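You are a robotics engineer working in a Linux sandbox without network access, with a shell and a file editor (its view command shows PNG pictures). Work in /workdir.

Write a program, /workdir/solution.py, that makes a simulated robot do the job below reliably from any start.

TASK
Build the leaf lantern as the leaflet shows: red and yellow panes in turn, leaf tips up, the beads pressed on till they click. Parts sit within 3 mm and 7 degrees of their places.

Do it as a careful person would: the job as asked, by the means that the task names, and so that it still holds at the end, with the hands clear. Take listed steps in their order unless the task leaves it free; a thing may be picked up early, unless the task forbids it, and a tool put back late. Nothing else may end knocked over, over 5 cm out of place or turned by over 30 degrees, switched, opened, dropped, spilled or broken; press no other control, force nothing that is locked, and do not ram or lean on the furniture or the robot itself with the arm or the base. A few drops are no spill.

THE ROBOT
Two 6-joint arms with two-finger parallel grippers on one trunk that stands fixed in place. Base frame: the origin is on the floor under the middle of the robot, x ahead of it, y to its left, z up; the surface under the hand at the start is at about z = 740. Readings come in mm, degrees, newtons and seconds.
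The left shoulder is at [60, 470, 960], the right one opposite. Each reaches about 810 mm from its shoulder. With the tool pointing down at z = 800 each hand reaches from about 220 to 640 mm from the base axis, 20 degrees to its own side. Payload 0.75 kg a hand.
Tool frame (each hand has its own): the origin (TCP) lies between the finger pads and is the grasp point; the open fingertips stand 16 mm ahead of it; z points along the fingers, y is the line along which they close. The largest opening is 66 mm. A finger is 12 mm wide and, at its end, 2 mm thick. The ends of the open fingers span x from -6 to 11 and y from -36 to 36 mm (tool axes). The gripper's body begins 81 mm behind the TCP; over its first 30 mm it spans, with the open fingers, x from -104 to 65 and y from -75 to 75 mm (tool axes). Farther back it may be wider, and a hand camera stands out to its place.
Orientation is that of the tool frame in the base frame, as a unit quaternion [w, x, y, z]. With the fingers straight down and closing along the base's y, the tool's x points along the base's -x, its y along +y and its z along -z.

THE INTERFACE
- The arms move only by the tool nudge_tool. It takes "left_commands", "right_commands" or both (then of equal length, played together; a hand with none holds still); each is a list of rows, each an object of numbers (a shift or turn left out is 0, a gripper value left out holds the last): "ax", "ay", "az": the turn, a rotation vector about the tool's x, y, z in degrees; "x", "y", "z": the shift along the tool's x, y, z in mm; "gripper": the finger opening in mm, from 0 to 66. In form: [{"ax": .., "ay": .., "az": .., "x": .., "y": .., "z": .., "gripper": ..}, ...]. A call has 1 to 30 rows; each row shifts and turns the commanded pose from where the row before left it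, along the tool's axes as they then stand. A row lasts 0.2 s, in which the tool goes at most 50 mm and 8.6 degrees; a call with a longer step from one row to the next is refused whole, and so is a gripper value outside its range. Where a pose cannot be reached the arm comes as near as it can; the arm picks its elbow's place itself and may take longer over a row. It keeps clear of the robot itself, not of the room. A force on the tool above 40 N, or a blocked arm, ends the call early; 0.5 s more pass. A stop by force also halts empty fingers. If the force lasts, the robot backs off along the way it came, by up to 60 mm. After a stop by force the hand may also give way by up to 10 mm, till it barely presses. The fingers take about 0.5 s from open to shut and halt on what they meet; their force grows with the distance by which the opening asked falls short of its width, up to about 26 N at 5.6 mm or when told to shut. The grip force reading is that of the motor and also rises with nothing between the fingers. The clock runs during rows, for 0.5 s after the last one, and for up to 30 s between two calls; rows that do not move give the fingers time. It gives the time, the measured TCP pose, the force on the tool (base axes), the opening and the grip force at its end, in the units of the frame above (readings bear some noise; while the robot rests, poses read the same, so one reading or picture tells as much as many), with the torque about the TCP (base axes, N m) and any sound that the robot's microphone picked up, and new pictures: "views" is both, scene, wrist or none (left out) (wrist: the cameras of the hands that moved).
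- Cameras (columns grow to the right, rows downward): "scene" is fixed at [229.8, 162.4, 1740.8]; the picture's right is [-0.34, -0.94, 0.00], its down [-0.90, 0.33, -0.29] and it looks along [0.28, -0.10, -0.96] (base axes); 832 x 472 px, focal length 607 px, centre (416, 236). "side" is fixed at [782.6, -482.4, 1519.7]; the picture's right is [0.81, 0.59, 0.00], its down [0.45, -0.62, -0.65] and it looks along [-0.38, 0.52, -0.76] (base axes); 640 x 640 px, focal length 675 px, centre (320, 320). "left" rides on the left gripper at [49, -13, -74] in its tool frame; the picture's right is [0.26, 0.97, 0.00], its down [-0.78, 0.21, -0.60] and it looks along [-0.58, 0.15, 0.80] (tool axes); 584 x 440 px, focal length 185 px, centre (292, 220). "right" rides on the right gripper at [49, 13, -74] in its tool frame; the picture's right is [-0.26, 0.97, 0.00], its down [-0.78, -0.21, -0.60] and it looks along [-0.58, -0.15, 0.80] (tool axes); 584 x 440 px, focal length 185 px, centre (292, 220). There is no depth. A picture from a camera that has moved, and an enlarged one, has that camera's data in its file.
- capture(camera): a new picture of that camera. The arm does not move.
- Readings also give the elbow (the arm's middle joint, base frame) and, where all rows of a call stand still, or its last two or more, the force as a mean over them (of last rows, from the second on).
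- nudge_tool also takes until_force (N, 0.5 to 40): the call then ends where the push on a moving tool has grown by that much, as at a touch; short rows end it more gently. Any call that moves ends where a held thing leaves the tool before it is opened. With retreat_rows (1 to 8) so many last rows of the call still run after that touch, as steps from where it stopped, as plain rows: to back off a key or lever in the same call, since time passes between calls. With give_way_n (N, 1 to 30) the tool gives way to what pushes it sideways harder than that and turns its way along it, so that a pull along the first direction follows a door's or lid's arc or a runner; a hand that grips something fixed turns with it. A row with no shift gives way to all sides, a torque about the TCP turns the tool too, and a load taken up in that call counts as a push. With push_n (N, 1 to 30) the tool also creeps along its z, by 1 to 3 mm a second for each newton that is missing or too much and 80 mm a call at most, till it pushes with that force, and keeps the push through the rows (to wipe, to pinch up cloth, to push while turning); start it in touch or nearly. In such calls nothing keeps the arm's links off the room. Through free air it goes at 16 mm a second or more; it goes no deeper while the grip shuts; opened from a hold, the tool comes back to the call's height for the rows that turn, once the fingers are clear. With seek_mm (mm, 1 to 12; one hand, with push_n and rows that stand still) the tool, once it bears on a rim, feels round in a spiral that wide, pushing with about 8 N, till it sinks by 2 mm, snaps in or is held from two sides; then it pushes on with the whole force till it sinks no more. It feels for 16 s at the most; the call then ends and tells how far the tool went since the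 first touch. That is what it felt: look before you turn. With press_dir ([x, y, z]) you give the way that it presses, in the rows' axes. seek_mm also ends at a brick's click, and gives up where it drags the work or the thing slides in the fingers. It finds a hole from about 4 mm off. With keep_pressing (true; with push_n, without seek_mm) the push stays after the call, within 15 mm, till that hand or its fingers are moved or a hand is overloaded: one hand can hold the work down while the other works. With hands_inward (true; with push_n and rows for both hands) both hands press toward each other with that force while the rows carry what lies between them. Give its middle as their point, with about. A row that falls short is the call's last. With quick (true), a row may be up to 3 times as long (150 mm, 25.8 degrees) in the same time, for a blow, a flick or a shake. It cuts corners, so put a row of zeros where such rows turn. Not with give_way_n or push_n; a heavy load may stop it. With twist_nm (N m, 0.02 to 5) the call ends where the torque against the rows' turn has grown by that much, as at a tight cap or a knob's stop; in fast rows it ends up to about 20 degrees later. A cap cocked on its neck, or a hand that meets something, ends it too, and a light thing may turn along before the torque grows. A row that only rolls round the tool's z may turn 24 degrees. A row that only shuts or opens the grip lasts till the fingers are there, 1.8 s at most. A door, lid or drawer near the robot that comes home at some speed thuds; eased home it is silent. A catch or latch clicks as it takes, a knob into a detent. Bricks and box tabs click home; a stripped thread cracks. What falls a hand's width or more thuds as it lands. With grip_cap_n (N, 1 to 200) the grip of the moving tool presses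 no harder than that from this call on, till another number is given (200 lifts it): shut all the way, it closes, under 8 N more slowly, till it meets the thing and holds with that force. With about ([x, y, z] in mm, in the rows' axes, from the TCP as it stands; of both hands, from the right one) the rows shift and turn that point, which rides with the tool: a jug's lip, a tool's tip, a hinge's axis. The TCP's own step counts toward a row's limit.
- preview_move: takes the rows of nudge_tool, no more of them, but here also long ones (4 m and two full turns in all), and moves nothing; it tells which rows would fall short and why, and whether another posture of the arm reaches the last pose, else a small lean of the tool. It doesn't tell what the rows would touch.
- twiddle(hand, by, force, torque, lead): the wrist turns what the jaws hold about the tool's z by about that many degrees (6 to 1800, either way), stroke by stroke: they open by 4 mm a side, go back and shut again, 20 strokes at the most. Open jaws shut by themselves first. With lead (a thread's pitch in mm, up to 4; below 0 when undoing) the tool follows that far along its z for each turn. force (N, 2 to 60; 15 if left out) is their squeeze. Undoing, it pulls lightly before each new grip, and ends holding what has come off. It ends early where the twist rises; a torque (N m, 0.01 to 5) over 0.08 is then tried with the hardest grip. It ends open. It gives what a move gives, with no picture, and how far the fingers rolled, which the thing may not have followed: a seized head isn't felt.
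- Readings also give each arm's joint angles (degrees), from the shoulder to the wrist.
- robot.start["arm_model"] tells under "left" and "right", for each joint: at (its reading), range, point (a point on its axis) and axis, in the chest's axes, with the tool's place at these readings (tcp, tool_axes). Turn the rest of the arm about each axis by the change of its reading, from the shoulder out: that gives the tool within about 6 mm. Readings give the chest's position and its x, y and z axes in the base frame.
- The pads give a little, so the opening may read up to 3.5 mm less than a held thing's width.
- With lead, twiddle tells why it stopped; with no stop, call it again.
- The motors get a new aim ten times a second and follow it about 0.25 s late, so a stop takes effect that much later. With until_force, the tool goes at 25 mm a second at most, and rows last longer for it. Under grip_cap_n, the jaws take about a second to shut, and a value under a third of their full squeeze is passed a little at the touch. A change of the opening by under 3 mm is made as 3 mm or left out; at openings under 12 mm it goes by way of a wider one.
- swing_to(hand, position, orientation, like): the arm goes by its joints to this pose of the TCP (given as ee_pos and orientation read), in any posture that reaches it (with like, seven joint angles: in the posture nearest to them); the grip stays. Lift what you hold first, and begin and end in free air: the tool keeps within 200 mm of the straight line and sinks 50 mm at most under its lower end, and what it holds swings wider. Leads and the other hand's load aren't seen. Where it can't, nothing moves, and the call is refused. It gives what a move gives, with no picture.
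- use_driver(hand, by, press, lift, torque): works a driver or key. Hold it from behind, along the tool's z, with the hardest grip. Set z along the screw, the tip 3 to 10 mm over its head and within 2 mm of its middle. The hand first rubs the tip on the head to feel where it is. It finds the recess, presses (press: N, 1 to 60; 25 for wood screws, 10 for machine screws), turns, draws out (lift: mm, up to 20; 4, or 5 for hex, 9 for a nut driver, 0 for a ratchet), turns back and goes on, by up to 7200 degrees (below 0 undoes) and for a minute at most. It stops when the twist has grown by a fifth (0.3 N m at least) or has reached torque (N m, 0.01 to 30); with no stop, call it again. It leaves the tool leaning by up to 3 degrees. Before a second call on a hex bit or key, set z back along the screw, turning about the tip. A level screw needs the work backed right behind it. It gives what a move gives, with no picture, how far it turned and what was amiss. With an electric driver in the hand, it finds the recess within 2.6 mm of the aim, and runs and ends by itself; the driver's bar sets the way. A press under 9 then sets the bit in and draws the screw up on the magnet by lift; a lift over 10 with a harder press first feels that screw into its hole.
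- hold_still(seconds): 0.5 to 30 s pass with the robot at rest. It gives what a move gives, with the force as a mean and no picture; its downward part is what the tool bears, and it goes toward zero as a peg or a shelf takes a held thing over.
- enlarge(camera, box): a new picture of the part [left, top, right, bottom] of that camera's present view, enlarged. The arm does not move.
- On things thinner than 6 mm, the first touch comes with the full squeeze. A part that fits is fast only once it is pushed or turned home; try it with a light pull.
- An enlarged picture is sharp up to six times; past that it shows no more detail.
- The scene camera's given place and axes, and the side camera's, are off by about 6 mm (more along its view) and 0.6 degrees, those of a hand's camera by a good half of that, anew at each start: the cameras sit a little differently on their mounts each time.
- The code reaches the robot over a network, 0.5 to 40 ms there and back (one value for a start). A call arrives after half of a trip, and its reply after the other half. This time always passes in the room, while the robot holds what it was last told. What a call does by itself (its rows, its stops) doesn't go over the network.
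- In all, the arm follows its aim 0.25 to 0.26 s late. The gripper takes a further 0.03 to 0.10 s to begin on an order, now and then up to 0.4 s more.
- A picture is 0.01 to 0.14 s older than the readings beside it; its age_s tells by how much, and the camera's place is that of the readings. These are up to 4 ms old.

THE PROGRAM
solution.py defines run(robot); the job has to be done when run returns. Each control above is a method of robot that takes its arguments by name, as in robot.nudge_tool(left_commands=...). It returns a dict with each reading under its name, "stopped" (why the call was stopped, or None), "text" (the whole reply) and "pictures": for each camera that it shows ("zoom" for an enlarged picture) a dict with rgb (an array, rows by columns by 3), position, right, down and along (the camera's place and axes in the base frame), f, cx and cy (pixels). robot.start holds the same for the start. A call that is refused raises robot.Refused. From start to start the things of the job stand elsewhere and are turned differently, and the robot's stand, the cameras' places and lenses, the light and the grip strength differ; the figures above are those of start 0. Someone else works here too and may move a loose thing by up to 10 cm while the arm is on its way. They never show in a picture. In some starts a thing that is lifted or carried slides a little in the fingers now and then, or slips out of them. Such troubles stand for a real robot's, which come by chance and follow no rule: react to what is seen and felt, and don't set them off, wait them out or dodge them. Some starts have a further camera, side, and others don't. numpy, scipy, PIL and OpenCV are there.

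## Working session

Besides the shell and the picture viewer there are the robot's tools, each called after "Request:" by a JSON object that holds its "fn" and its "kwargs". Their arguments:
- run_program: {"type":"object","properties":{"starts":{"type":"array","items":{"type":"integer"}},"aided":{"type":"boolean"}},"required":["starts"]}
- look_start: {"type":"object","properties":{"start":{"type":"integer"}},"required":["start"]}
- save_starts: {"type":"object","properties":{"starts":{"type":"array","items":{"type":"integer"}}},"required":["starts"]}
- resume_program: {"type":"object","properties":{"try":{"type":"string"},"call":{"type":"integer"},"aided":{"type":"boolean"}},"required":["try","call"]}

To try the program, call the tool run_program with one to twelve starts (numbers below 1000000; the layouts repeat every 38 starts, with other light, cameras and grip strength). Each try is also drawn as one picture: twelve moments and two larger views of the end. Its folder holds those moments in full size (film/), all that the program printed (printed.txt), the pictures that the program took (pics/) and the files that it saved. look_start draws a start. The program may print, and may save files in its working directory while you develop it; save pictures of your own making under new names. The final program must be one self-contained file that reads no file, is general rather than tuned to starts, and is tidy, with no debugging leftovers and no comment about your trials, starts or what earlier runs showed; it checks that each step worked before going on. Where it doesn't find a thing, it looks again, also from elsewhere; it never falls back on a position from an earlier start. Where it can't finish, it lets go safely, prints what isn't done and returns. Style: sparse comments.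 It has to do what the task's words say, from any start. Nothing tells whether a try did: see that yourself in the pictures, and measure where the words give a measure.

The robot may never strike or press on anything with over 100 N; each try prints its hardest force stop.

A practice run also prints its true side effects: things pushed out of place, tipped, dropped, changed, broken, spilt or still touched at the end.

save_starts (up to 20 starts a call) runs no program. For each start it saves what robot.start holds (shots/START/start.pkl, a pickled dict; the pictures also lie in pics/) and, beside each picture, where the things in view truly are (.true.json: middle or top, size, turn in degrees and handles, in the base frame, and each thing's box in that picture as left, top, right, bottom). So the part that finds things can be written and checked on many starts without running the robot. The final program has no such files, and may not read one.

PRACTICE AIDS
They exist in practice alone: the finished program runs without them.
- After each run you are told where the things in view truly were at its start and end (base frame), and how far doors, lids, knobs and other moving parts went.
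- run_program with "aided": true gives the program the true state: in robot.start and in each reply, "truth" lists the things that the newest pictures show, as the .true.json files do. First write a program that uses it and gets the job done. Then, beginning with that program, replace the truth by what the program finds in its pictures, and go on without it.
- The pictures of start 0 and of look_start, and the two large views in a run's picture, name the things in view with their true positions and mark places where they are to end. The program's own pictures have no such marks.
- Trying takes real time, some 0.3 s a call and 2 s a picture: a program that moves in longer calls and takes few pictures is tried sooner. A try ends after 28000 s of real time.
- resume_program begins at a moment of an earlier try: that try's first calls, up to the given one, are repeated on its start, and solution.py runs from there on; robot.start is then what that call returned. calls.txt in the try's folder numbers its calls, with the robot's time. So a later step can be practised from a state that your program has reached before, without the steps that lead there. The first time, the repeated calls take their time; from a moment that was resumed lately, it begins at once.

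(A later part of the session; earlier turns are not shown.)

```bash
cd /workdir; for s in 38 51; do echo "=== $s"; grep -nE '^(roof|bead|click) |TROUBLE|!!|Stopped|search|examine|press|over|check|home' runs/025_start$s/log.txt | sed -n '/roof/,$p' | cut -c1-170 | head -90; done
```

```text
=== 38
540:roof 0 from [382.43 318.29   0.  ] 0.9 [('take', 'l', ((0, 0, 26.5), 45, 15), 0), ('fit', 'l', ((0, 0, 26.5), 45, 15), 0)]
548:roof 0 from [381.42 318.81  15.84] 0.4 [('fit', 'l', ((0, 0, 26.5), 45, 15), 1)]
559:  hover [-0.32 -0.11 18.83  0.07  0.03 -0.07] 0.74
567:  home [ 1.09 -0.69  0.24 -0.13 -0.18 -0.12] [ 0.8 -2.1  4.1] 0
569:  check [-0.05 -0.56  0.26  0.08  0.02  0.2 ] 0.75 0.76 94
572:checkpoint 699 roof 0 cpu 125 {'swi': (2, 0.41), 'nud': (397, 2.0), 'cap': (158, 0.62), 'enl': (142, 0.56)}
573:bead 5 from [ 364.2  -233.09   -0.  ] 5.8 [('take', 'r', ((0, 0, 7.9), 0, 60), 0), ('fit', 'r', ((0, 0, 7.9), 0, 60), 0)]
574:  examine [ 364.35 -232.94    7.9 ] 0 0.7 0.48
576:bead 5 from [ 364.35 -232.94    0.  ] 5.8 [('take', 'r', ((0, 0, 7.9), 0, 60), 0), ('fit', 'r', ((0, 0, 7.9), 0, 60), 0)]
588:bead 5 from [ 364.04 -230.72   15.99] 3.5 [('fit', 'r', ((0, 0, 7.9), 0, 60), 1)]
599:  hover [-0.4   0.16 11.65  0.53 -0.43  0.44] 1.16
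607:  home [-0.6  -0.09  1.79 -0.01  0.08  0.  ] [ 4.2  3.2 -1.8] 4
608:click left ((0, 0, 15.8), 0, 30)
611:  over 0.7 [-0.24  0.51  4.5 ]
612:  press 2 [-0.08  0.51  2.47] [-2.    1.56  3.12] []
613:  press 5 [-0.87  0.98  1.18] [-0.38  0.66 12.68] []
614:  press 8 [-0.54  1.27  1.07] [-1.73  1.72 13.46] []
615:  press 11 [-0.83  1.3   0.98] [-2.43  1.9  15.15] []
616:  press 15 [-1.65  1.81  0.97] [-4.51  3.64 18.14] []
617:  press 20 [-1.83  2.18  0.77] [-5.17  4.66 21.79] []
618:  press 25 [-1.69  2.42  0.56] [-4.87  4.06 26.21] []
622:  check [0. 0. 0. 0. 0. 0.] 0.0 0.0 0
625:  check [ 0.31 -0.36  0.98 -0.48 -1.1  -0.08] 0.56 0.59 80
628:click left ((0, 0, 15.8), 0, 42)
631:  over 0.71 [0.36 0.32 5.06]
632:  press 2 [0.13 0.4  3.25] [-0.6   0.91  3.77] []
633:  press 5 [0.33 1.87 2.41] [-3.67  3.48  9.92] []
634:  press 8 [0.33 1.95 1.98] [-3.6   3.61 13.55] []
635:  press 11 [-0.1   1.71  1.87] [-2.37  2.55 15.67] []
636:  press 15 [-0.34  1.94  1.66] [-1.25  1.24 19.55] []
637:  press 20 [-0.86  2.62  1.62] [-4.02  3.71 22.7 ] []
638:  press 25 [-1.25  3.01  1.48] [-3.83  3.98 27.22] []
642:  check [0. 0. 0. 0. 0. 0.] 0.0 0.0 0
645:  check [ 0.37 -0.34  1.2  -0.55 -0.86  0.03] 0.57 0.64 80
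648:click left ((0, 0, 15.8), 0, 30)
651:  over 0.82 [0.48 0.07 5.23]
652:  press 2 [0.08 0.68 2.21] [ 1.84 -1.05  8.72] []
653:  press 5 [-1.28  1.54  1.31] [-1.55  1.49 11.59] []
654:  press 8 [-1.31  1.41  1.21] [-4.69  4.08 12.94] []
655:  press 11 [-1.13  1.63  1.1 ] [-3.58  3.2  15.72] []
656:  press 15 [-1.11  1.43  0.91] [-0.55  1.13 19.99] []
657:  press 20 [-2.03  1.74  0.82] [-2.54  2.72 23.52] []
658:  press 25 [-2.04  2.38  0.71] [-4.66  4.25 27.4 ] []
662:  check [0. 0. 0. 0. 0. 0.] 0.0 0.0 0
665:  check [ 0.16 -0.13  1.1  -0.43 -0.92 -0.12] 0.57 0.64 80
668:click left ((0, 0, 15.8), 0, 52)
671:  over 0.63 [0.47 0.18 3.58]
672:  press 2 [-0.43 -0.24  3.62] [-1.72  0.86  3.5 ] []
673:  press 5 [-0.87 -0.55  3.04] [-4.88  2.42  9.98] []
674:  press 8 [-2.34 -0.52  1.88] [-5.39  2.31 12.78] []
675:  press 11 [-2.33 -1.96  1.64] [-6.28  2.24 15.79] []
676:  press 15 [-3.11 -2.08 -1.32] [-6.73  2.66 17.8 ] []
677:  press 20 [-3.46 -1.97 -1.65] [-3.01  0.5  22.5 ] []
678:  press 25 [-3.4  -2.08 -1.81] [-7.45  2.53 25.82] []
682:  check [0. 0. 0. 0. 0. 0.] 0.0 0.0 0
684:  !! None heard: thud
686:  check [-1.87 -0.94 -1.64 -0.24 -0.51 -0.02] 0.16 0.15 80
690:  check [-1.36 -1.33 -2.36  0.5  -0.92  0.01] 0.08 0.09 159
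693:  TROUBLE the bead is not in its place
695:checkpoint 830 trouble cpu 136 {'swi': (2, 0.41), 'nud': (476, 2.41), 'cap': (185, 0.63), 'enl': (167, 0.56)}
697:  search bead []
700:bead 5 from [ 341.03 -176.84   -0.  ] 5.9 [('take', 'r', ((0, 0, 7.9), 0, 60), 0), ('fit', 'r', ((0, 0, 7.9), 0, 60), 0)]
701:  examine [ 341.08 -176.7     7.9 ] 0 0.68 0.47
703:bead 5 from [ 341.08 -176.7     0.  ] 5.9 [('take', 'r', ((0, 0, 7.9), 0, 60), 0), ('fit', 'r', ((0, 0, 7.9), 0, 60), 0)]
715:bead 5 from [ 341.39 -176.55   15.52] 3.2 [('fit', 'r', ((0, 0, 7.9), 0, 60), 1)]
726:  hover [-0.5  -0.25 11.67 -0.49 -0.13 -0.52] 1.24
734:  home [ 1.17 -0.09  2.46  0.06 -0.38  0.04] [ 6.3  4.8 -2.1] 2
735:click right ((0, 0, 15.8), 0, 52)
738:  over 0.34 [0.07 0.06 4.28]
739:  press 2 [-1.06 -0.89  3.97] [-5.94 -6.66  3.27] []
740:  press 5 [-0.74 -0.94  2.59] [-5.71 -5.88  9.81] []
741:  press 8 [-0.71  1.2   2.48] [-6.55 -5.84 13.68] []
742:  press 11 [ -3.51  -0.33 -13.59] [-0.88  0.57 14.71] []
746:  check [0. 0. 0. 0. 0. 0.] 0.0 0.0 0
749:  check [ 0.97  0.14  0.77  0.73 -0.7  -0.14] 0.63 0.64 80
752:Stopped: a bead could not be pressed home.
754:checkpoint 904 end cpu 143 {'swi': (2, 0.41), 'nud': (521, 2.48), 'cap': (202, 0.62), 'enl': (179, 0.56)}
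=== 51
480:roof 0 from [272.24 195.32   0.  ] 1.1 [('take', 'l', ((0, 0, 26.5), 45, 15), 0), ('fit', 'l', ((0, 0, 26.5), 45, 15), 0)]
488:roof 0 from [272.37 195.31  14.94] 0.5 [('fit', 'l', ((0, 0, 26.5), 45, 15), 1)]
499:  hover [-0.45  0.1  17.72  0.13 -0.14 -0.04] 1.03
507:  home [-0.11  0.16  0.46  0.    0.05  0.29] [-0.3  2.1  2.2] 0
509:  check [-0.25 -0.33  0.29  0.17  0.03  0.53] 0.75 0.75 98
512:checkpoint 602 roof 0 cpu 100 {'swi': (2, 0.4), 'nud': (347, 1.9), 'cap': (136, 0.66), 'enl': (117, 0.6)}
513:bead 0 from [ 540.35 -257.61    0.  ] 2.8 [('take', 'r', ((0, 0, 7.9), 0, 30), 0), ('fit', 'r', ((0, 0, 7.9), 0, 30), 0)]
514:  examine [ 540.28 -257.73    7.9 ] 0 0.61 0.5
516:bead 0 from [ 540.28 -257.73    0.  ] 2.8 [('take', 'r', ((0, 0, 7.9), 0, 30), 0), ('fit', 'r', ((0, 0, 7.9), 0, 30), 0)]
524:bead 0 from [ 539.04 -258.73   15.24] 1.2 [('fit', 'r', ((0, 0, 7.9), 0, 30), 1)]
535:  hover [-0.    0.21 12.54  0.14  0.04  0.09] 0.46
543:  home [0.36 1.04 2.71 0.1  0.04 0.14] [5.3 6.4 0.5] 4
544:click right ((0, 0, 15.8), 0, 30)
547:  over 0.7 [-0.29 -0.37  5.05]
548:  press 2 [ 0.29 -0.05  2.01] [2.67 2.77 8.37] []
549:  press 5 [-0.43 -0.48  1.03] [ 0.19  0.25 11.48] []
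550:  press 8 [-2.   -2.3   0.56] [-2.86 -2.92 13.14] []
551:  press 11 [-2.05 -2.69  0.48] [-3.41 -3.8  15.04] []
552:  press 15 [-1.34 -1.88  0.3 ] [-3.17 -3.18 19.05] []
553:  press 20 [-1.45 -2.35  0.14] [-4.44 -4.45 22.36] []
554:  press 25 [-1.31 -2.79 -0.04] [-5.34 -5.36 26.04] []
558:  check [0. 0. 0. 0. 0. 0.] 0.0 0.0 0
561:  check [0. 0. 0. 0. 0. 0.] 0.0 0.0 0
564:  check [0. 0. 0. 0. 0. 0.] 0.0 0.0 0
566:click left ((0, 0, 15.8), 0, 30)
569:  over 0.44 [-0.29  0.16  3.34]
570:  press 2 [ 0.47 -0.07  2.88] [ 2.37 -3.17  6.89] []
571:  press 5 [0.28 0.81 2.05] [ 2.02 -1.93 11.12] []
572:  press 8 [-0.96  1.85  1.96] [-1.21  1.85 14.47] []
573:  press 11 [-1.16  2.17  2.04] [-0.82  1.8  16.12] []
574:  press 15 [-2.6   2.93  1.83] [-2.62  2.93 18.69] []
575:  press 20 [-2.81  3.38  1.73] [-3.03  4.04 22.79] []
576:  press 25 [-2.55  3.59  1.7 ] [-3.15  4.42 26.71] []
580:  check [0. 0. 0. 0. 0. 0.] 0.0 0.0 0
583:  check [-1.25  0.52 -0.65 -0.71 -1.13  0.21] 0.51 0.54 84
586:click left ((0, 0, 15.8), 0, 15)
589:  over 0.38 [-0.13 -0.28  4.47]
590:  press 2 [-1.07  0.26  2.35] [-1.04  1.45  4.59] []
591:  press 5 [-0.93  0.44  1.46] [ 0.52 -0.81  9.25] []
592:  press 8 [-1.34  0.99  1.  ] [-5.27  5.86 11.83] []
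593:  press 11 [-0.4   0.94  0.59] [-2.36  2.85 15.69] []
594:  press 15 [-0.65  1.28  0.57] [-4.53  4.99 17.64] []
595:  !! None heard: snap
596:  press 20 [0.15 0.72 0.44] [-5.66  5.94 20.78] ['heard: snap']
599:checkpoint 698 bead 0 cpu 114 {'swi': (2, 0.4), 'nud': (405, 2.25), 'cap': (155, 0.66), 'enl': (136, 0.61)}
600:bead 5 from [ 536.39 -303.57   -0.  ] 1.5 [('take', 'r', ((0, 0, 7.9), 0, 15), 0), ('fit', 'r', ((0, 0, 7.9), 0, 15), 0)]
601:  examine [ 536.32 -303.84    7.9 ] 0 0.64 0.5
603:bead 5 from [ 536.32 -303.84    0.  ] 1.5 [('take', 'r', ((0, 0, 7.9), 0, 15), 0), ('fit', 'r', ((0, 0, 7.9), 0, 15), 0)]
611:bead 5 from [ 537.44 -303.67   15.48] 0.7 [('fit', 'r', ((0, 0, 7.9), 0, 15), 1)]
622:  hover [ 0.27 -0.38 11.8   0.    0.09 -0.08] 1.05
630:  home [-0.01  0.36  2.07  0.06 -0.   -0.21] [ 6.2  6.5 -0.7] 2
631:click right ((0, 0, 15.8), 0, 15)
634:  over 1.17 [-0.81 -0.46  3.36]
635:  press 2 [-0.56  0.51  0.83] [4.34 4.08 9.18] []
636:  press 5 [-1.04 -1.07 -0.01] [-1.69 -1.43 10.16] []
637:  press 8 [-1.54 -1.52 -0.29] [-4.71 -4.61 11.15] []
638:  press 11 [-1.07 -1.13 -0.45] [-1.55 -1.69 16.04] []
639:  press 15 [-0.84 -0.9  -0.52] [-5.41 -5.2  17.35] []
640:  press 20 [-1.35 -1.09 -0.68] [-4.51 -4.53 20.95] []
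641:  press 25 [-1.28 -1.47 -0.82] [-5.97 -5.61 24.17] []
645:  check [0. 0. 0. 0. 0. 0.] 0.0 0.0 0
648:  check [-1.91 -1.25 -0.98  0.49 -1.3   0.3 ] 0.6 0.65 84
651:click right ((0, 0, 15.8), 0, 30)
654:  over 1.01 [ 0.01 -0.81  4.2 ]
655:  press 2 [-0.5  -0.76  2.61] [1.   0.66 2.09] []
656:  press 5 [-0.44 -2.1   1.14] [-2.31 -2.71  9.74] []
657:  press 8 [-1.63 -2.01  0.76] [-3.28 -3.5  13.04] []
658:  press 11 [-1.77 -2.06  0.68] [-3.34 -3.67 15.72] []
659:  press 15 [-1.35 -1.64  0.47] [-3.93 -4.44 18.89] []
660:  press 20 [-1.85 -2.49  0.3 ] [-3.66 -3.98 22.74] []
661:  press 25 [-1.81 -2.28  0.02] [-4.12 -4.23 27.06] []
665:  check [0. 0. 0. 0. 0. 0.] 0.0 0.0 0
668:  check [-2.59 -1.27 -1.11  0.61 -1.07  0.03] 0.17 0.65 84
672:  check [-0.33  0.02  1.62 -0.83 -0.62 -0.74] 0.35 0.37 184
675:click left ((0, 0, 15.8), 0, 30)
678:  over 0.97 [-0.62  0.46  5.35]
679:  press 2 [-0.95  0.69  2.64] [ 1.39 -1.51  4.1 ] []
680:  press 5 [-1.16  1.01  1.97] [-1.06  1.54 10.2 ] []
681:  press 8 [-1.02  0.78  1.42] [-3.97  4.56 12.76] []
682:  press 11 [-1.32  1.06  1.33] [-4.34  5.59 15.07] []
683:  press 15 [-1.81  1.31  1.32] [-3.96  4.77 18.89] []
684:  press 20 [-2.24  2.29  1.3 ] [-2.9   3.09 22.91] []
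685:  press 25 [-2.07  2.21  1.23] [-6.07  7.08 26.28] []
689:  check [0. 0. 0. 0. 0. 0.] 0.0 0.0 0
692:  check [-0.47 -0.23  1.2  -0.88 -0.75  0.01] 0.6 0.67 78
695:click left ((0, 0, 15.8), 0, 42)
698:  over 0.41 [-0.31 -0.12  4.13]
699:  press 2 [0.11 0.5  3.5 ] [ 1.2  -1.51  5.92] []
700:  press 5 [-1.02  1.12  2.44] [-1.49  1.37 11.07] []
701:  press 8 [-1.2   1.44  2.47] [-2.48  3.12 13.47] []
```

```bash
cd /workdir; cat src/c_arm.py
```

```text
# ---------------------------------------------------------------- arms

JOINTS = [0, 1, 3, 4, 5, 6]
SURFACE = 745.0


class Trouble(Exception):
    """A step that did not work as meant."""


class Defeat(Exception):
    """The job can't be finished."""


class Lost(Trouble):
    def __init__(self, thing, how):
        super().__init__("the %s %s" % (thing.kind.name, how))
        self.thing = thing


def angle_about(axis, a, b):
    return math.atan2(axis @ np.cross(a, b), a @ b - (a @ axis) * (b @ axis))


class Chain:
    """An arm's kinematics as its motors see it, in the base frame."""

    def __init__(self, model, chest):
        self.axes = unit(np.array(model["axis"])[JOINTS])
        self.points = np.array(model["point"])[JOINTS] + chest
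        self.limits = np.array(model["range"])[JOINTS] * RAD
        u, _, vt = np.linalg.svd(np.array(model["tool_axes"]).T)
        self.home = frame(u @ vt, np.array(model["tcp"]) + chest)
        self.home, self.axes, self.points = self.links(-np.array(model["at"])[JOINTS] * RAD)
        self.shoulder, self.elbow, self.wrist = self.points[[1, 2, 4]]
        self.wrist_in_tool = apply(inv(self.home), self.wrist)

    def links(self, q):
        """The tool's pose, and each joint's axis and point."""
        R, p = np.eye(3), np.zeros(3)
        axes, points = np.empty((6, 3)), np.empty((6, 3))
        for i in range(6):
            axes[i], points[i] = R @ self.axes[i], R @ self.points[i] + p
            R = R @ rot(self.axes[i] * q[i])
            p = points[i] - R @ self.points[i]
        return frame(R, p) @ self.home, axes, points

    def fk(self, q):
        return self.links(q)[0]

    def jacobian(self, q):
        T, axes, points = self.links(q)
        return T, np.r_[np.cross(axes, T[:3, 3] - points).T, axes.T]

    def load(self, q):
        """Roughly the torque of gravity on each joint."""
        T, axes, points = self.links(q)
        centres = [(points[1] + points[2]) / 2, (points[2] + points[4]) / 2, points[4], apply(T, (-10, 0, -110))]
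        carried = np.array([[0, 0, 0, 0], [1.5, 1, .5, 1], [0, 1, .5, 1], [0, 0, 0, 1], [0, 0, 0, 1], [0, 0, 0, 0]])
        lever = carried @ np.array(centres) - carried.sum(1)[:, None] * points
        return 0.00981 * (axes[:, 1] * lever[:, 0] - axes[:, 0] * lever[:, 1])

    def ik(self, T):
        """Joint angles with the elbow up and the wrist bent down; None out of reach."""
        a = self.axes
        goal = apply(T, self.wrist_in_tool) - self.shoulder
        upper, fore = self.elbow - self.shoulder, self.wrist - self.elbow
        cos = (goal @ goal - upper @ upper - fore @ fore) / (2 * math.sqrt((upper @ upper) * (fore @ fore)))
        if abs(cos) > 1:
            return None
        q = np.zeros(6)
        q[0] = angle_about(a[0], np.cross(a[1], EZ), goal)
        q[2] = math.acos(cos) - angle_about(a[2], upper, fore)
        q[1] = angle_about(a[1], upper + rot(a[2] * q[2]) @ fore, rot(-a[0] * q[0]) @ goal)
        rest = (rot(a[0] * q[0]) @ rot(a[1] * (q[1] + q[2]))).T @ T[:3, :3] @ self.home[:3, :3].T
        aim = rest @ a[5]
        q[4] = math.acos(np.clip(aim @ a[5], -1, 1))
        q[3] = angle_about(a[3], rot(a[4] * q[4]) @ a[5], aim)
        q[5] = angle_about(a[5], a[4], (rot(a[3] * q[3]) @ rot(a[4] * q[4])).T @ rest @ a[4])
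        return q


class Calibration:
    """Kalman filter from motor angles to the true pose over the mat.

    State: joint offsets 0:6, sag 6:12, stand 12:18, camera mount 18:24, link lengths 24:26, and joint
    offsets that hold only near the last picture 26:32.
    """

    LOCAL = 0.09 * RAD

    def __init__(self, chain, mount):
        self.chain, self.mount = chain, mount
        self.x = np.zeros(32)
        self.x[14] = -SURFACE
        spread = np.r_[np.array([1, 1, 1, 3, 3, 3]) * RAD, np.array([0, .1, .15, .5, .5, 0]) * RAD,
                       15, 15, 8, np.array([.1, .1, 1]) * RAD, 3, 3, 3, [.35 * RAD] * 3, 1, 1, [self.LOCAL] * 6]
        self.P = np.diag(spread ** 2)
        self.seen_at = np.zeros(6)

    def nearness(self, q):
        return math.exp(-np.linalg.norm(q - self.seen_at) / (25 * RAD))

    def offsets(self, q):
        return self.x[:6] + self.x[6:12] * self.chain.load(q) + self.x[26:] * self.nearness(q)

    def stand(self):
        return frame(rot(self.x[15:18]), self.x[12:15])

    def stretch(self, points):
        return unit(points[[2, 4]] - points[[1, 2]])

    def tool(self, q):
        T, _, points = self.chain.links(q + self.offsets(q))
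        T[:3, 3] += self.x[24:26] @ self.stretch(points)
        return self.stand() @ T

    def lens(self):
        return nudged(self.mount, self.x[18:24])

    def joints(self, T):
        T = inv(self.stand()) @ T
        true = self.chain.ik(T)
        if true is None:
            return None
        true = self.chain.ik(shift(*-self.x[24:26] @ self.stretch(self.chain.links(true)[2])) @ T)
        if true is None:
            return None
        return true - self.offsets(true - self.offsets(true - self.x[:6]))

    def expect(self, q):
        """The camera's pose at q, its derivative by the state, and its covariance."""
        fade = np.r_[np.ones(26), [self.nearness(q)] * 6]
        self.x *= fade
        self.P = self.P * np.outer(fade, fade) + np.diag((1 - fade ** 2) * self.LOCAL ** 2)
        self.seen_at = q.copy()
        tool, stand = self.tool(q), self.stand()
        T = tool @ self.lens()
        _, axes, points = self.chain.links(q + self.offsets(q))
        axes, points = axes @ stand[:3, :3].T, apply(stand, points)
        J = np.r_[np.cross(axes, T[:3, 3] - points).T, axes.T]
        H = np.zeros((6, 32))
        H[:, :6], H[:, 6:12], H[:, 26:] = J, J * self.chain.load(q), J
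        H[:, 12:18] = np.eye(6)
        H[:3, 15:18] = np.cross(np.eye(3), T[:3, 3] - stand[:3, 3]).T
        H[:3, 18:21] = H[3:, 21:24] = tool[:3, :3]
        H[:3, 24:26] = self.stretch(points).T
        return T, H, H @ self.P @ H.T + np.diag([.15 ** 2] * 3 + [(.05 * RAD) ** 2] * 3)

    def loosen(self, at, shifts, degrees):
        """Allow for the mat having slid, and turned about a point."""
        root = np.zeros((32, 3))
        root[12, 0] = root[13, 1] = shifts
        root[12:18, 2] = np.r_[np.cross(EZ, self.x[12:15] - at), EZ] * degrees * RAD
        self.P = self.P + root @ root.T

    def learn(self, q, seen, cov, gate=60):
        for _ in range(3):
            T, H, S = self.expect(q)
            e, S = gap(T, seen), S + cov
            if _ == 0:
                before, self.surprise = self.x.copy(), e @ np.linalg.solve(S, e)
                if self.surprise > gate:
                    return False
            K = np.linalg.solve(S, H @ self.P).T
            self.x = before + K @ (e + H @ (self.x - before))
        self.P = self.P - K @ H @ self.P
        self.P = (self.P + self.P.T) / 2
        return True


class Bands:
    """Kalman filter for how far a command has to lead each joint to move it one way.

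    State: four terms a joint 0:24 (a constant, its load, and its friction without and with load), and a shift
    of the whole command 24:27.
    """

    LOADS = np.array([1, 13, 6, 1.5, 1.5, 1])
    SPREAD = np.outer([.08, .3, .15, .08, .12, .08], [1, 1, .7, .7]).ravel() * RAD
    NOISE = np.array([.12, .15, .14, .3, .2, .3]) * RAD

    def __init__(self, chain):
        self.chain = chain
        self.x = np.r_[0, 0, .14, 0, -.15, -.45, .6, .5, .1, 0, .3, 0, 0, 0, .12, 0, -.05, 0, .24, 0, 0, 0, .14, 0, 0, 0, 0] * RAD
        self.P = np.diag(np.r_[self.SPREAD, 1, 1, 1] ** 2)

    def restart(self):
        self.x[24:], self.P = 0, block_diag(self.P[:24, :24], np.eye(3))

    def terms(self, q, way):
        load, way = self.chain.load(q) / self.LOADS, way * np.ones(6)
        own = np.c_[np.ones(6), load, way, way * np.abs(load)]
        return np.c_[(np.eye(6)[:, :, None] * own).reshape(6, 24), np.linalg.pinv(self.chain.jacobian(q)[1])[:, :3]]

    def lead(self, q, way):
        return self.terms(q, way) @ self.x

    def learn(self, q, way, lead, moved):
        H = self.terms(q, way)[moved]
        self.P += np.diag(np.r_[self.SPREAD * 0.03, 0.1, 0.1, 0.1] ** 2)
        S = H @ self.P @ H.T + np.diag(self.NOISE[moved] ** 2) + H[:, 24:] @ H[:, 24:].T / 16
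        gain, limit = np.linalg.solve(S, H @ self.P).T, 3 * np.sqrt(np.diag(S))
        self.x += gain @ np.clip(lead[moved] - H @ self.x, -limit, limit)
        self.P -= gain @ H @ self.P
        self.P = (self.P + self.P.T) / 2


class Arm:
    """One arm. Poses are true poses over the mat; commands allow for each joint's dead band."""

    STIFFNESS = np.array([43, 265, 227, 78, 37, 10.4]) * 1000

    def __init__(self, robot, side):
        self.robot, self.side, self.other = robot, side, None
        self.chain = Chain(robot.start["arm_model"][side], np.array(robot.start["chest position"]))
        self.read(robot.start)
        self.cal = Calibration(self.chain, inv(self.chain.fk(self.q)) @ View(robot.start["pictures"][side]).told)
        self.command = self.q.copy()
        self.bands, self.hand = Bands(self.chain), Hand(side)
        self.opening = self.width
        self.locks, self.tone = 0, np.array([0, 0, 4.6])
        self.heard = []
        self.thing = self.hold = self.grasp = self.held_width = None
        self.parked = False

    def read(self, reply):
        w, x, y, z = reply[self.side + "_orientation"]
        self.q = np.array(reply[self.side + "_joint angles"])[JOINTS] * RAD
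        self.refine(frame(Rotation.from_quat([x, y, z, w]).as_matrix(), reply[self.side + "_ee_pos"]), 0.04, 0.04)
        self.width = reply[self.side + "_gripper_width"]
        self.force = np.array(reply.get(self.side + "_mean force", reply[self.side + "_contact_force"]))

    def refine(self, told, turn_noise, joint_noise):
        T, J = self.chain.jacobian(self.q)
        w = 1 / np.r_[[0.06] * 3, [turn_noise * RAD] * 3]
        A = np.r_[J * w[:, None], np.eye(6) / (joint_noise * RAD)]
        self.q = self.q + np.linalg.lstsq(A, np.r_[gap(T, told) * w, np.zeros(6)], rcond=None)[0]

    def listen(self, reply):
        self.heard += [line for line in reply["text"].splitlines() if line.startswith("heard")]
        return reply

    def clicked(self):
        return any("snap" in sound or "click" in sound for sound in self.heard)

    def take_in(self, reply):
        self.read(reply)
        self.other.read(reply)
        self.listen(reply)
        ODD(reply)  # dev
        return not reply["stopped"] and "out of reach" not in reply["text"]

    @property
    def pose(self):
        return self.cal.tool(self.q)

    def held(self, slack):
        return self.grasp._replace(pose=inv(self.hold), slack=slack)

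    def forearm(self, q):
        wrist, elbow = apply(self.cal.stand(), self.chain.links(q)[2][[4, 2]])
        along = unit(elbow - wrist)
        across = unit(np.cross(along, EZ))
        return frame(np.c_[across, np.cross(along, across), along], wrist)

    def solids(self, q=None):
        q = self.q if q is None else q
        return self.hand.solids(self.cal.tool(q), self.width) + [(FOREARM.solids[0], self.forearm(q))]

    def trunk(self):
        return [(solid, self.cal.stand()) for solid in TRUNK]

    def rest(self):
        """Tell the motors to stay where they are, which also makes their command known."""
        self.bands.restart()
        self.command = self.q + self.bands.lead(self.q, 0)
        T = self.chain.fk(self.command)
        x, y, z, w = Rotation.from_matrix(T[:3, :3]).as_quat()
        try:
            self.take_in(self.robot.swing_to(hand=self.side, position=T[:3, 3].tolist(), orientation=[w, x, y, z]))
        except self.robot.Refused:
            self.command = self.q.copy()

    def send(self, commands, pause=0, grip=None, **options):
        """Play joint commands, one a row."""
        T, rows = self.chain.fk(self.command), []
        for self.command in commands:
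            d = gap(T, self.chain.fk(self.command))
            n = int(max(np.linalg.norm(d[:3]) / 48, np.linalg.norm(d[3:]) / (8.3 * RAD))) + 1
            for _ in range(n):
                step = np.r_[d[:3] @ T[:3, :3], d[3:] @ T[:3, :3] / RAD] / n
                rows.append(dict(zip(("x", "y", "z", "ax", "ay", "az"), map(float, step))))
                T = nudged(T, d / n)
        rows += [{} for _ in range(pause)]
        if grip is not None:
            rows[0]["gripper"] = self.opening = float(grip)
        for i in range(0, len(rows), 30):
            if not self.take_in(self.robot.nudge_tool(**{self.side + "_commands": rows[i:i + 30]}, **options)):
                self.rest()
                return False
        return True

    def follow(self, path, free=True, **options):
        """Go through joint angles, leading each joint by its dead band; in free air, learn those bands."""
        commands, anchor, way, run = [], self.q.copy(), np.zeros(6), np.zeros(6)
        for q in path:
            moves = np.abs(q - anchor) > 0.04 * RAD
            run = np.where(moves & (np.sign(q - anchor) != way), 0, run) + moves * np.abs(q - anchor)
            way, anchor = np.where(moves, np.sign(q - anchor), way), np.where(moves, q, anchor)
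            commands.append(anchor + self.bands.lead(q, way))
        q0, c0 = self.q.copy(), self.command.copy()  # dev
        done = self.send(commands, **options)
        MOVES.append((self.side, free, len(path), options.get('pause', 0), q0, c0, anchor, way, run, commands[-1], self.q.copy(), self.chain.load(anchor), self.jacobian(self.pose[:3, 3]), self.robot.n))  # dev
        if done and free:
            strayed = (way == 0) & (np.abs(self.q - anchor) > 0.4 * RAD)
            way = np.where(strayed, np.sign(self.q - anchor), way)
            self.bands.learn(anchor, way, self.command - self.q, strayed | (run > 0.15 * RAD))
        return done

    def reachable(self, T, bend=17, wrist=13):
        q = self.cal.joints(T)
        if q is None or q[2] < bend * RAD or q[4] < wrist * RAD:
            return None
        room = np.minimum(q - self.chain.limits[:, 0], self.chain.limits[:, 1] - q)
        return q if room.min() > bend / 3 * RAD else None

    @staticmethod
    def fractions(rows):
        n = int(rows * 1.25 + 1.5)
        speed = np.minimum(1, np.minimum(np.arange(n) + 1, n - np.arange(n) - 0.5) / max(1, min(3, n / 3)))
        return np.cumsum(speed) / speed.sum()

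    def straight(self, A, B, step=25):
        """Joint angles along a straight line; None if it leaves the arm's reach."""
        d = gap(A, B)
        rows = max(np.linalg.norm(d[:3]) / step, np.linalg.norm(d[3:]) / (5 * RAD))
        path = [self.reachable(nudged(A, d * s), 6, 4) for s in np.r_[0, self.fractions(rows)]]
        if all(q is not None for q in path) and np.abs(np.diff(path, axis=0)).max() < 40 * RAD:
            return path[1:]

    def curved(self, a, b):
        """Joint angles evenly from a to b."""
        along = [self.chain.fk(a + (b - a) * s) for s in np.linspace(0, 1, 6)]
        d = np.array([gap(A, B) for A, B in zip(along, along[1:])])
        rows = max(np.linalg.norm(d[:, :3], axis=1).sum() / 36, np.linalg.norm(d[:, 3:], axis=1).sum() / (7 * RAD),
                   np.abs(b - a).max() / (9 * RAD))
        return [a + (b - a) * s for s in self.fractions(rows)]

    def line(self, T, step=25, **options):
        path = self.straight(self.pose, T, step)
        if path is None:
            raise Trouble("no straight way for the %s arm" % self.side)
        return self.follow(path, **options)

    def jacobian(self, point):
        _, axes, points = self.chain.links(self.q + self.cal.offsets(self.q))
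        return np.r_[np.cross(axes, apply(inv(self.cal.stand()), point) - points).T, axes.T]

    def settle(self, T, tip=(0, 0, 0), tol=(0.6, 1.5, 0.8), tries=6):
        """Bring the tool's point tip to where pose T has it; tol is level and upright mm, and degrees."""
        weight = 1 / np.r_[tol[0], tol[0], tol[1], [tol[2] * RAD] * 3]
        at, boost = shift(*tip), 1
        for n in range(tries + 1):
            now = self.pose @ at
            e = gap(now, T @ at) * weight
            off = max(np.linalg.norm(e[:2]), abs(e[2]), np.linalg.norm(e[3:]))
            if off < 1 + 0.08 * n or n == tries:
                return off
            J = self.jacobian(now[:3, 3]) * weight[:, None]
            best = None
            for used in map(np.array, itertools.product((False, True), repeat=6)):
                dq, A = np.zeros(6), J[:, used]
                dq[used] = np.linalg.solve(A.T @ A + np.eye(used.sum()) / (3 * RAD) ** 2, A.T @ e)
                cost = np.sum((J @ dq - e) ** 2) + np.sum((A * 0.05 * RAD) ** 2) + 0.01 * used.sum()
                if best is None or cost < best[0]:
                    best = cost, dq
            before = self.q
            self.follow([before + best[1] * boost], pause=1)
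            boost = min(boost + 0.7, 3) if np.linalg.norm(J @ (self.q - before)) < 0.3 * off else 1

    def press(self, q, point, force, rows=3):
        """With the joints at q, bear on a point with a force through their springs."""
        bend = self.jacobian(point)[:3].T @ force / self.STIFFNESS
        goal = q + bend + self.bands.lead(q, np.clip(bend / (0.5 * RAD), -1, 1))
        return self.send([self.command + (goal - self.command) * (i + 1) / rows for i in range(rows)], pause=2)

    def grip(self, opening, **options):
        self.send([], pause=2, grip=opening, **options)
        return self.width

    def picture(self, pic):
        view = View(pic)
        self.refine(view.told @ inv(self.cal.mount), 0.01, 0.5)
        view.q, view.T = self.q, self.pose @ self.cal.lens()
        view.mask(self.hand.seen_solids(self.pose, self.width + (1 if self.thing else 0)))
        return view

    def capture(self):
        """A picture; a second one after a pause if the first is at odds with the readings."""
        for first in (True, False):
            view = self.picture(self.listen(self.robot.capture(camera=self.side))["pictures"][self.side])
            view.balance(self.tone)
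            view.locked, self.tone = self.true_up(view), view.tone
            if not first or view.locked is not False:
                break
            self.send([], pause=2)
        view.T = self.pose @ self.cal.lens()
        return view

    def enlarge(self, view, pts, margin=8):
        """An enlarged picture of these points, or None if view doesn't hold them or that gains little."""
        px = view.project(pts[view.local(pts)[:, 2] > 5])
        if not len(px):
            return None
        low = np.maximum(px.min(0) - margin, 0).astype(int)
        high = np.minimum(px.max(0) + margin, view.size - 1).astype(int) + 1
        if (high - low).min() < 12 or ((high - low) / view.size).max() > 0.7:
            return None
        reply = self.listen(self.robot.enlarge(camera=self.side, box=np.r_[low, high].tolist()))
        zoom = self.picture(reply["pictures"]["zoom"])
        px = np.stack(np.meshgrid(*np.linspace(10, zoom.size - 10, 30).T), -1)
        same = view.colours(view.project(apply(view.T, zoom.rays(px))))
        zoom.tone = view.tone + np.median(tones(zoom.colours(px)) - tones(same), (0, 1))
        return zoom

    def true_up(self, view):
        """Learn from the mat's grid in a picture where the arm truly is. None if it isn't seen, False if it is at odds."""
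        self.cal.loosen(self.pose[:3, 3], 0.03, 0.005)
        guess, _, S = self.cal.expect(view.q)
        spread = np.sqrt(np.diag(S))
        sure = spread[:3].max() < 1.5 and spread[3:].max() < 0.6 * RAD
        for lost in (False, True)[not sure:]:
            found = grid_pose(view, guess, lost)
            if found is not None and self.cal.learn(view.q, *found):
                self.locks += 1
                return True
        if found is None or not sure:
            return None
        slid = copy.deepcopy(self.cal)
        slid.loosen(guess[:3, 3], 10, 1.5)
        P('  mat?', gap(guess, found[0]) / DEG, self.cal.surprise)  # dev
        if not slid.learn(view.q, *found, gate=25):
            return False
        self.other.cal.x[12:18] += slid.x[12:18] - self.cal.x[12:18]
        self.other.cal.loosen(guess[:3, 3], 0.5, 0.15)
        P('  MAT SLID', (slid.x[12:18] - self.cal.x[12:18]) / DEG)  # dev
        self.cal = slid
        return True


def pointing(p, yaw=0.0, tilt=0.0):
    """The tool at p, fingers down, then tilted so that they point toward the heading yaw."""
    return upright(p, yaw) @ frame(np.diag([-1.0, 1, -1])) @ turn(EY, -tilt)
```

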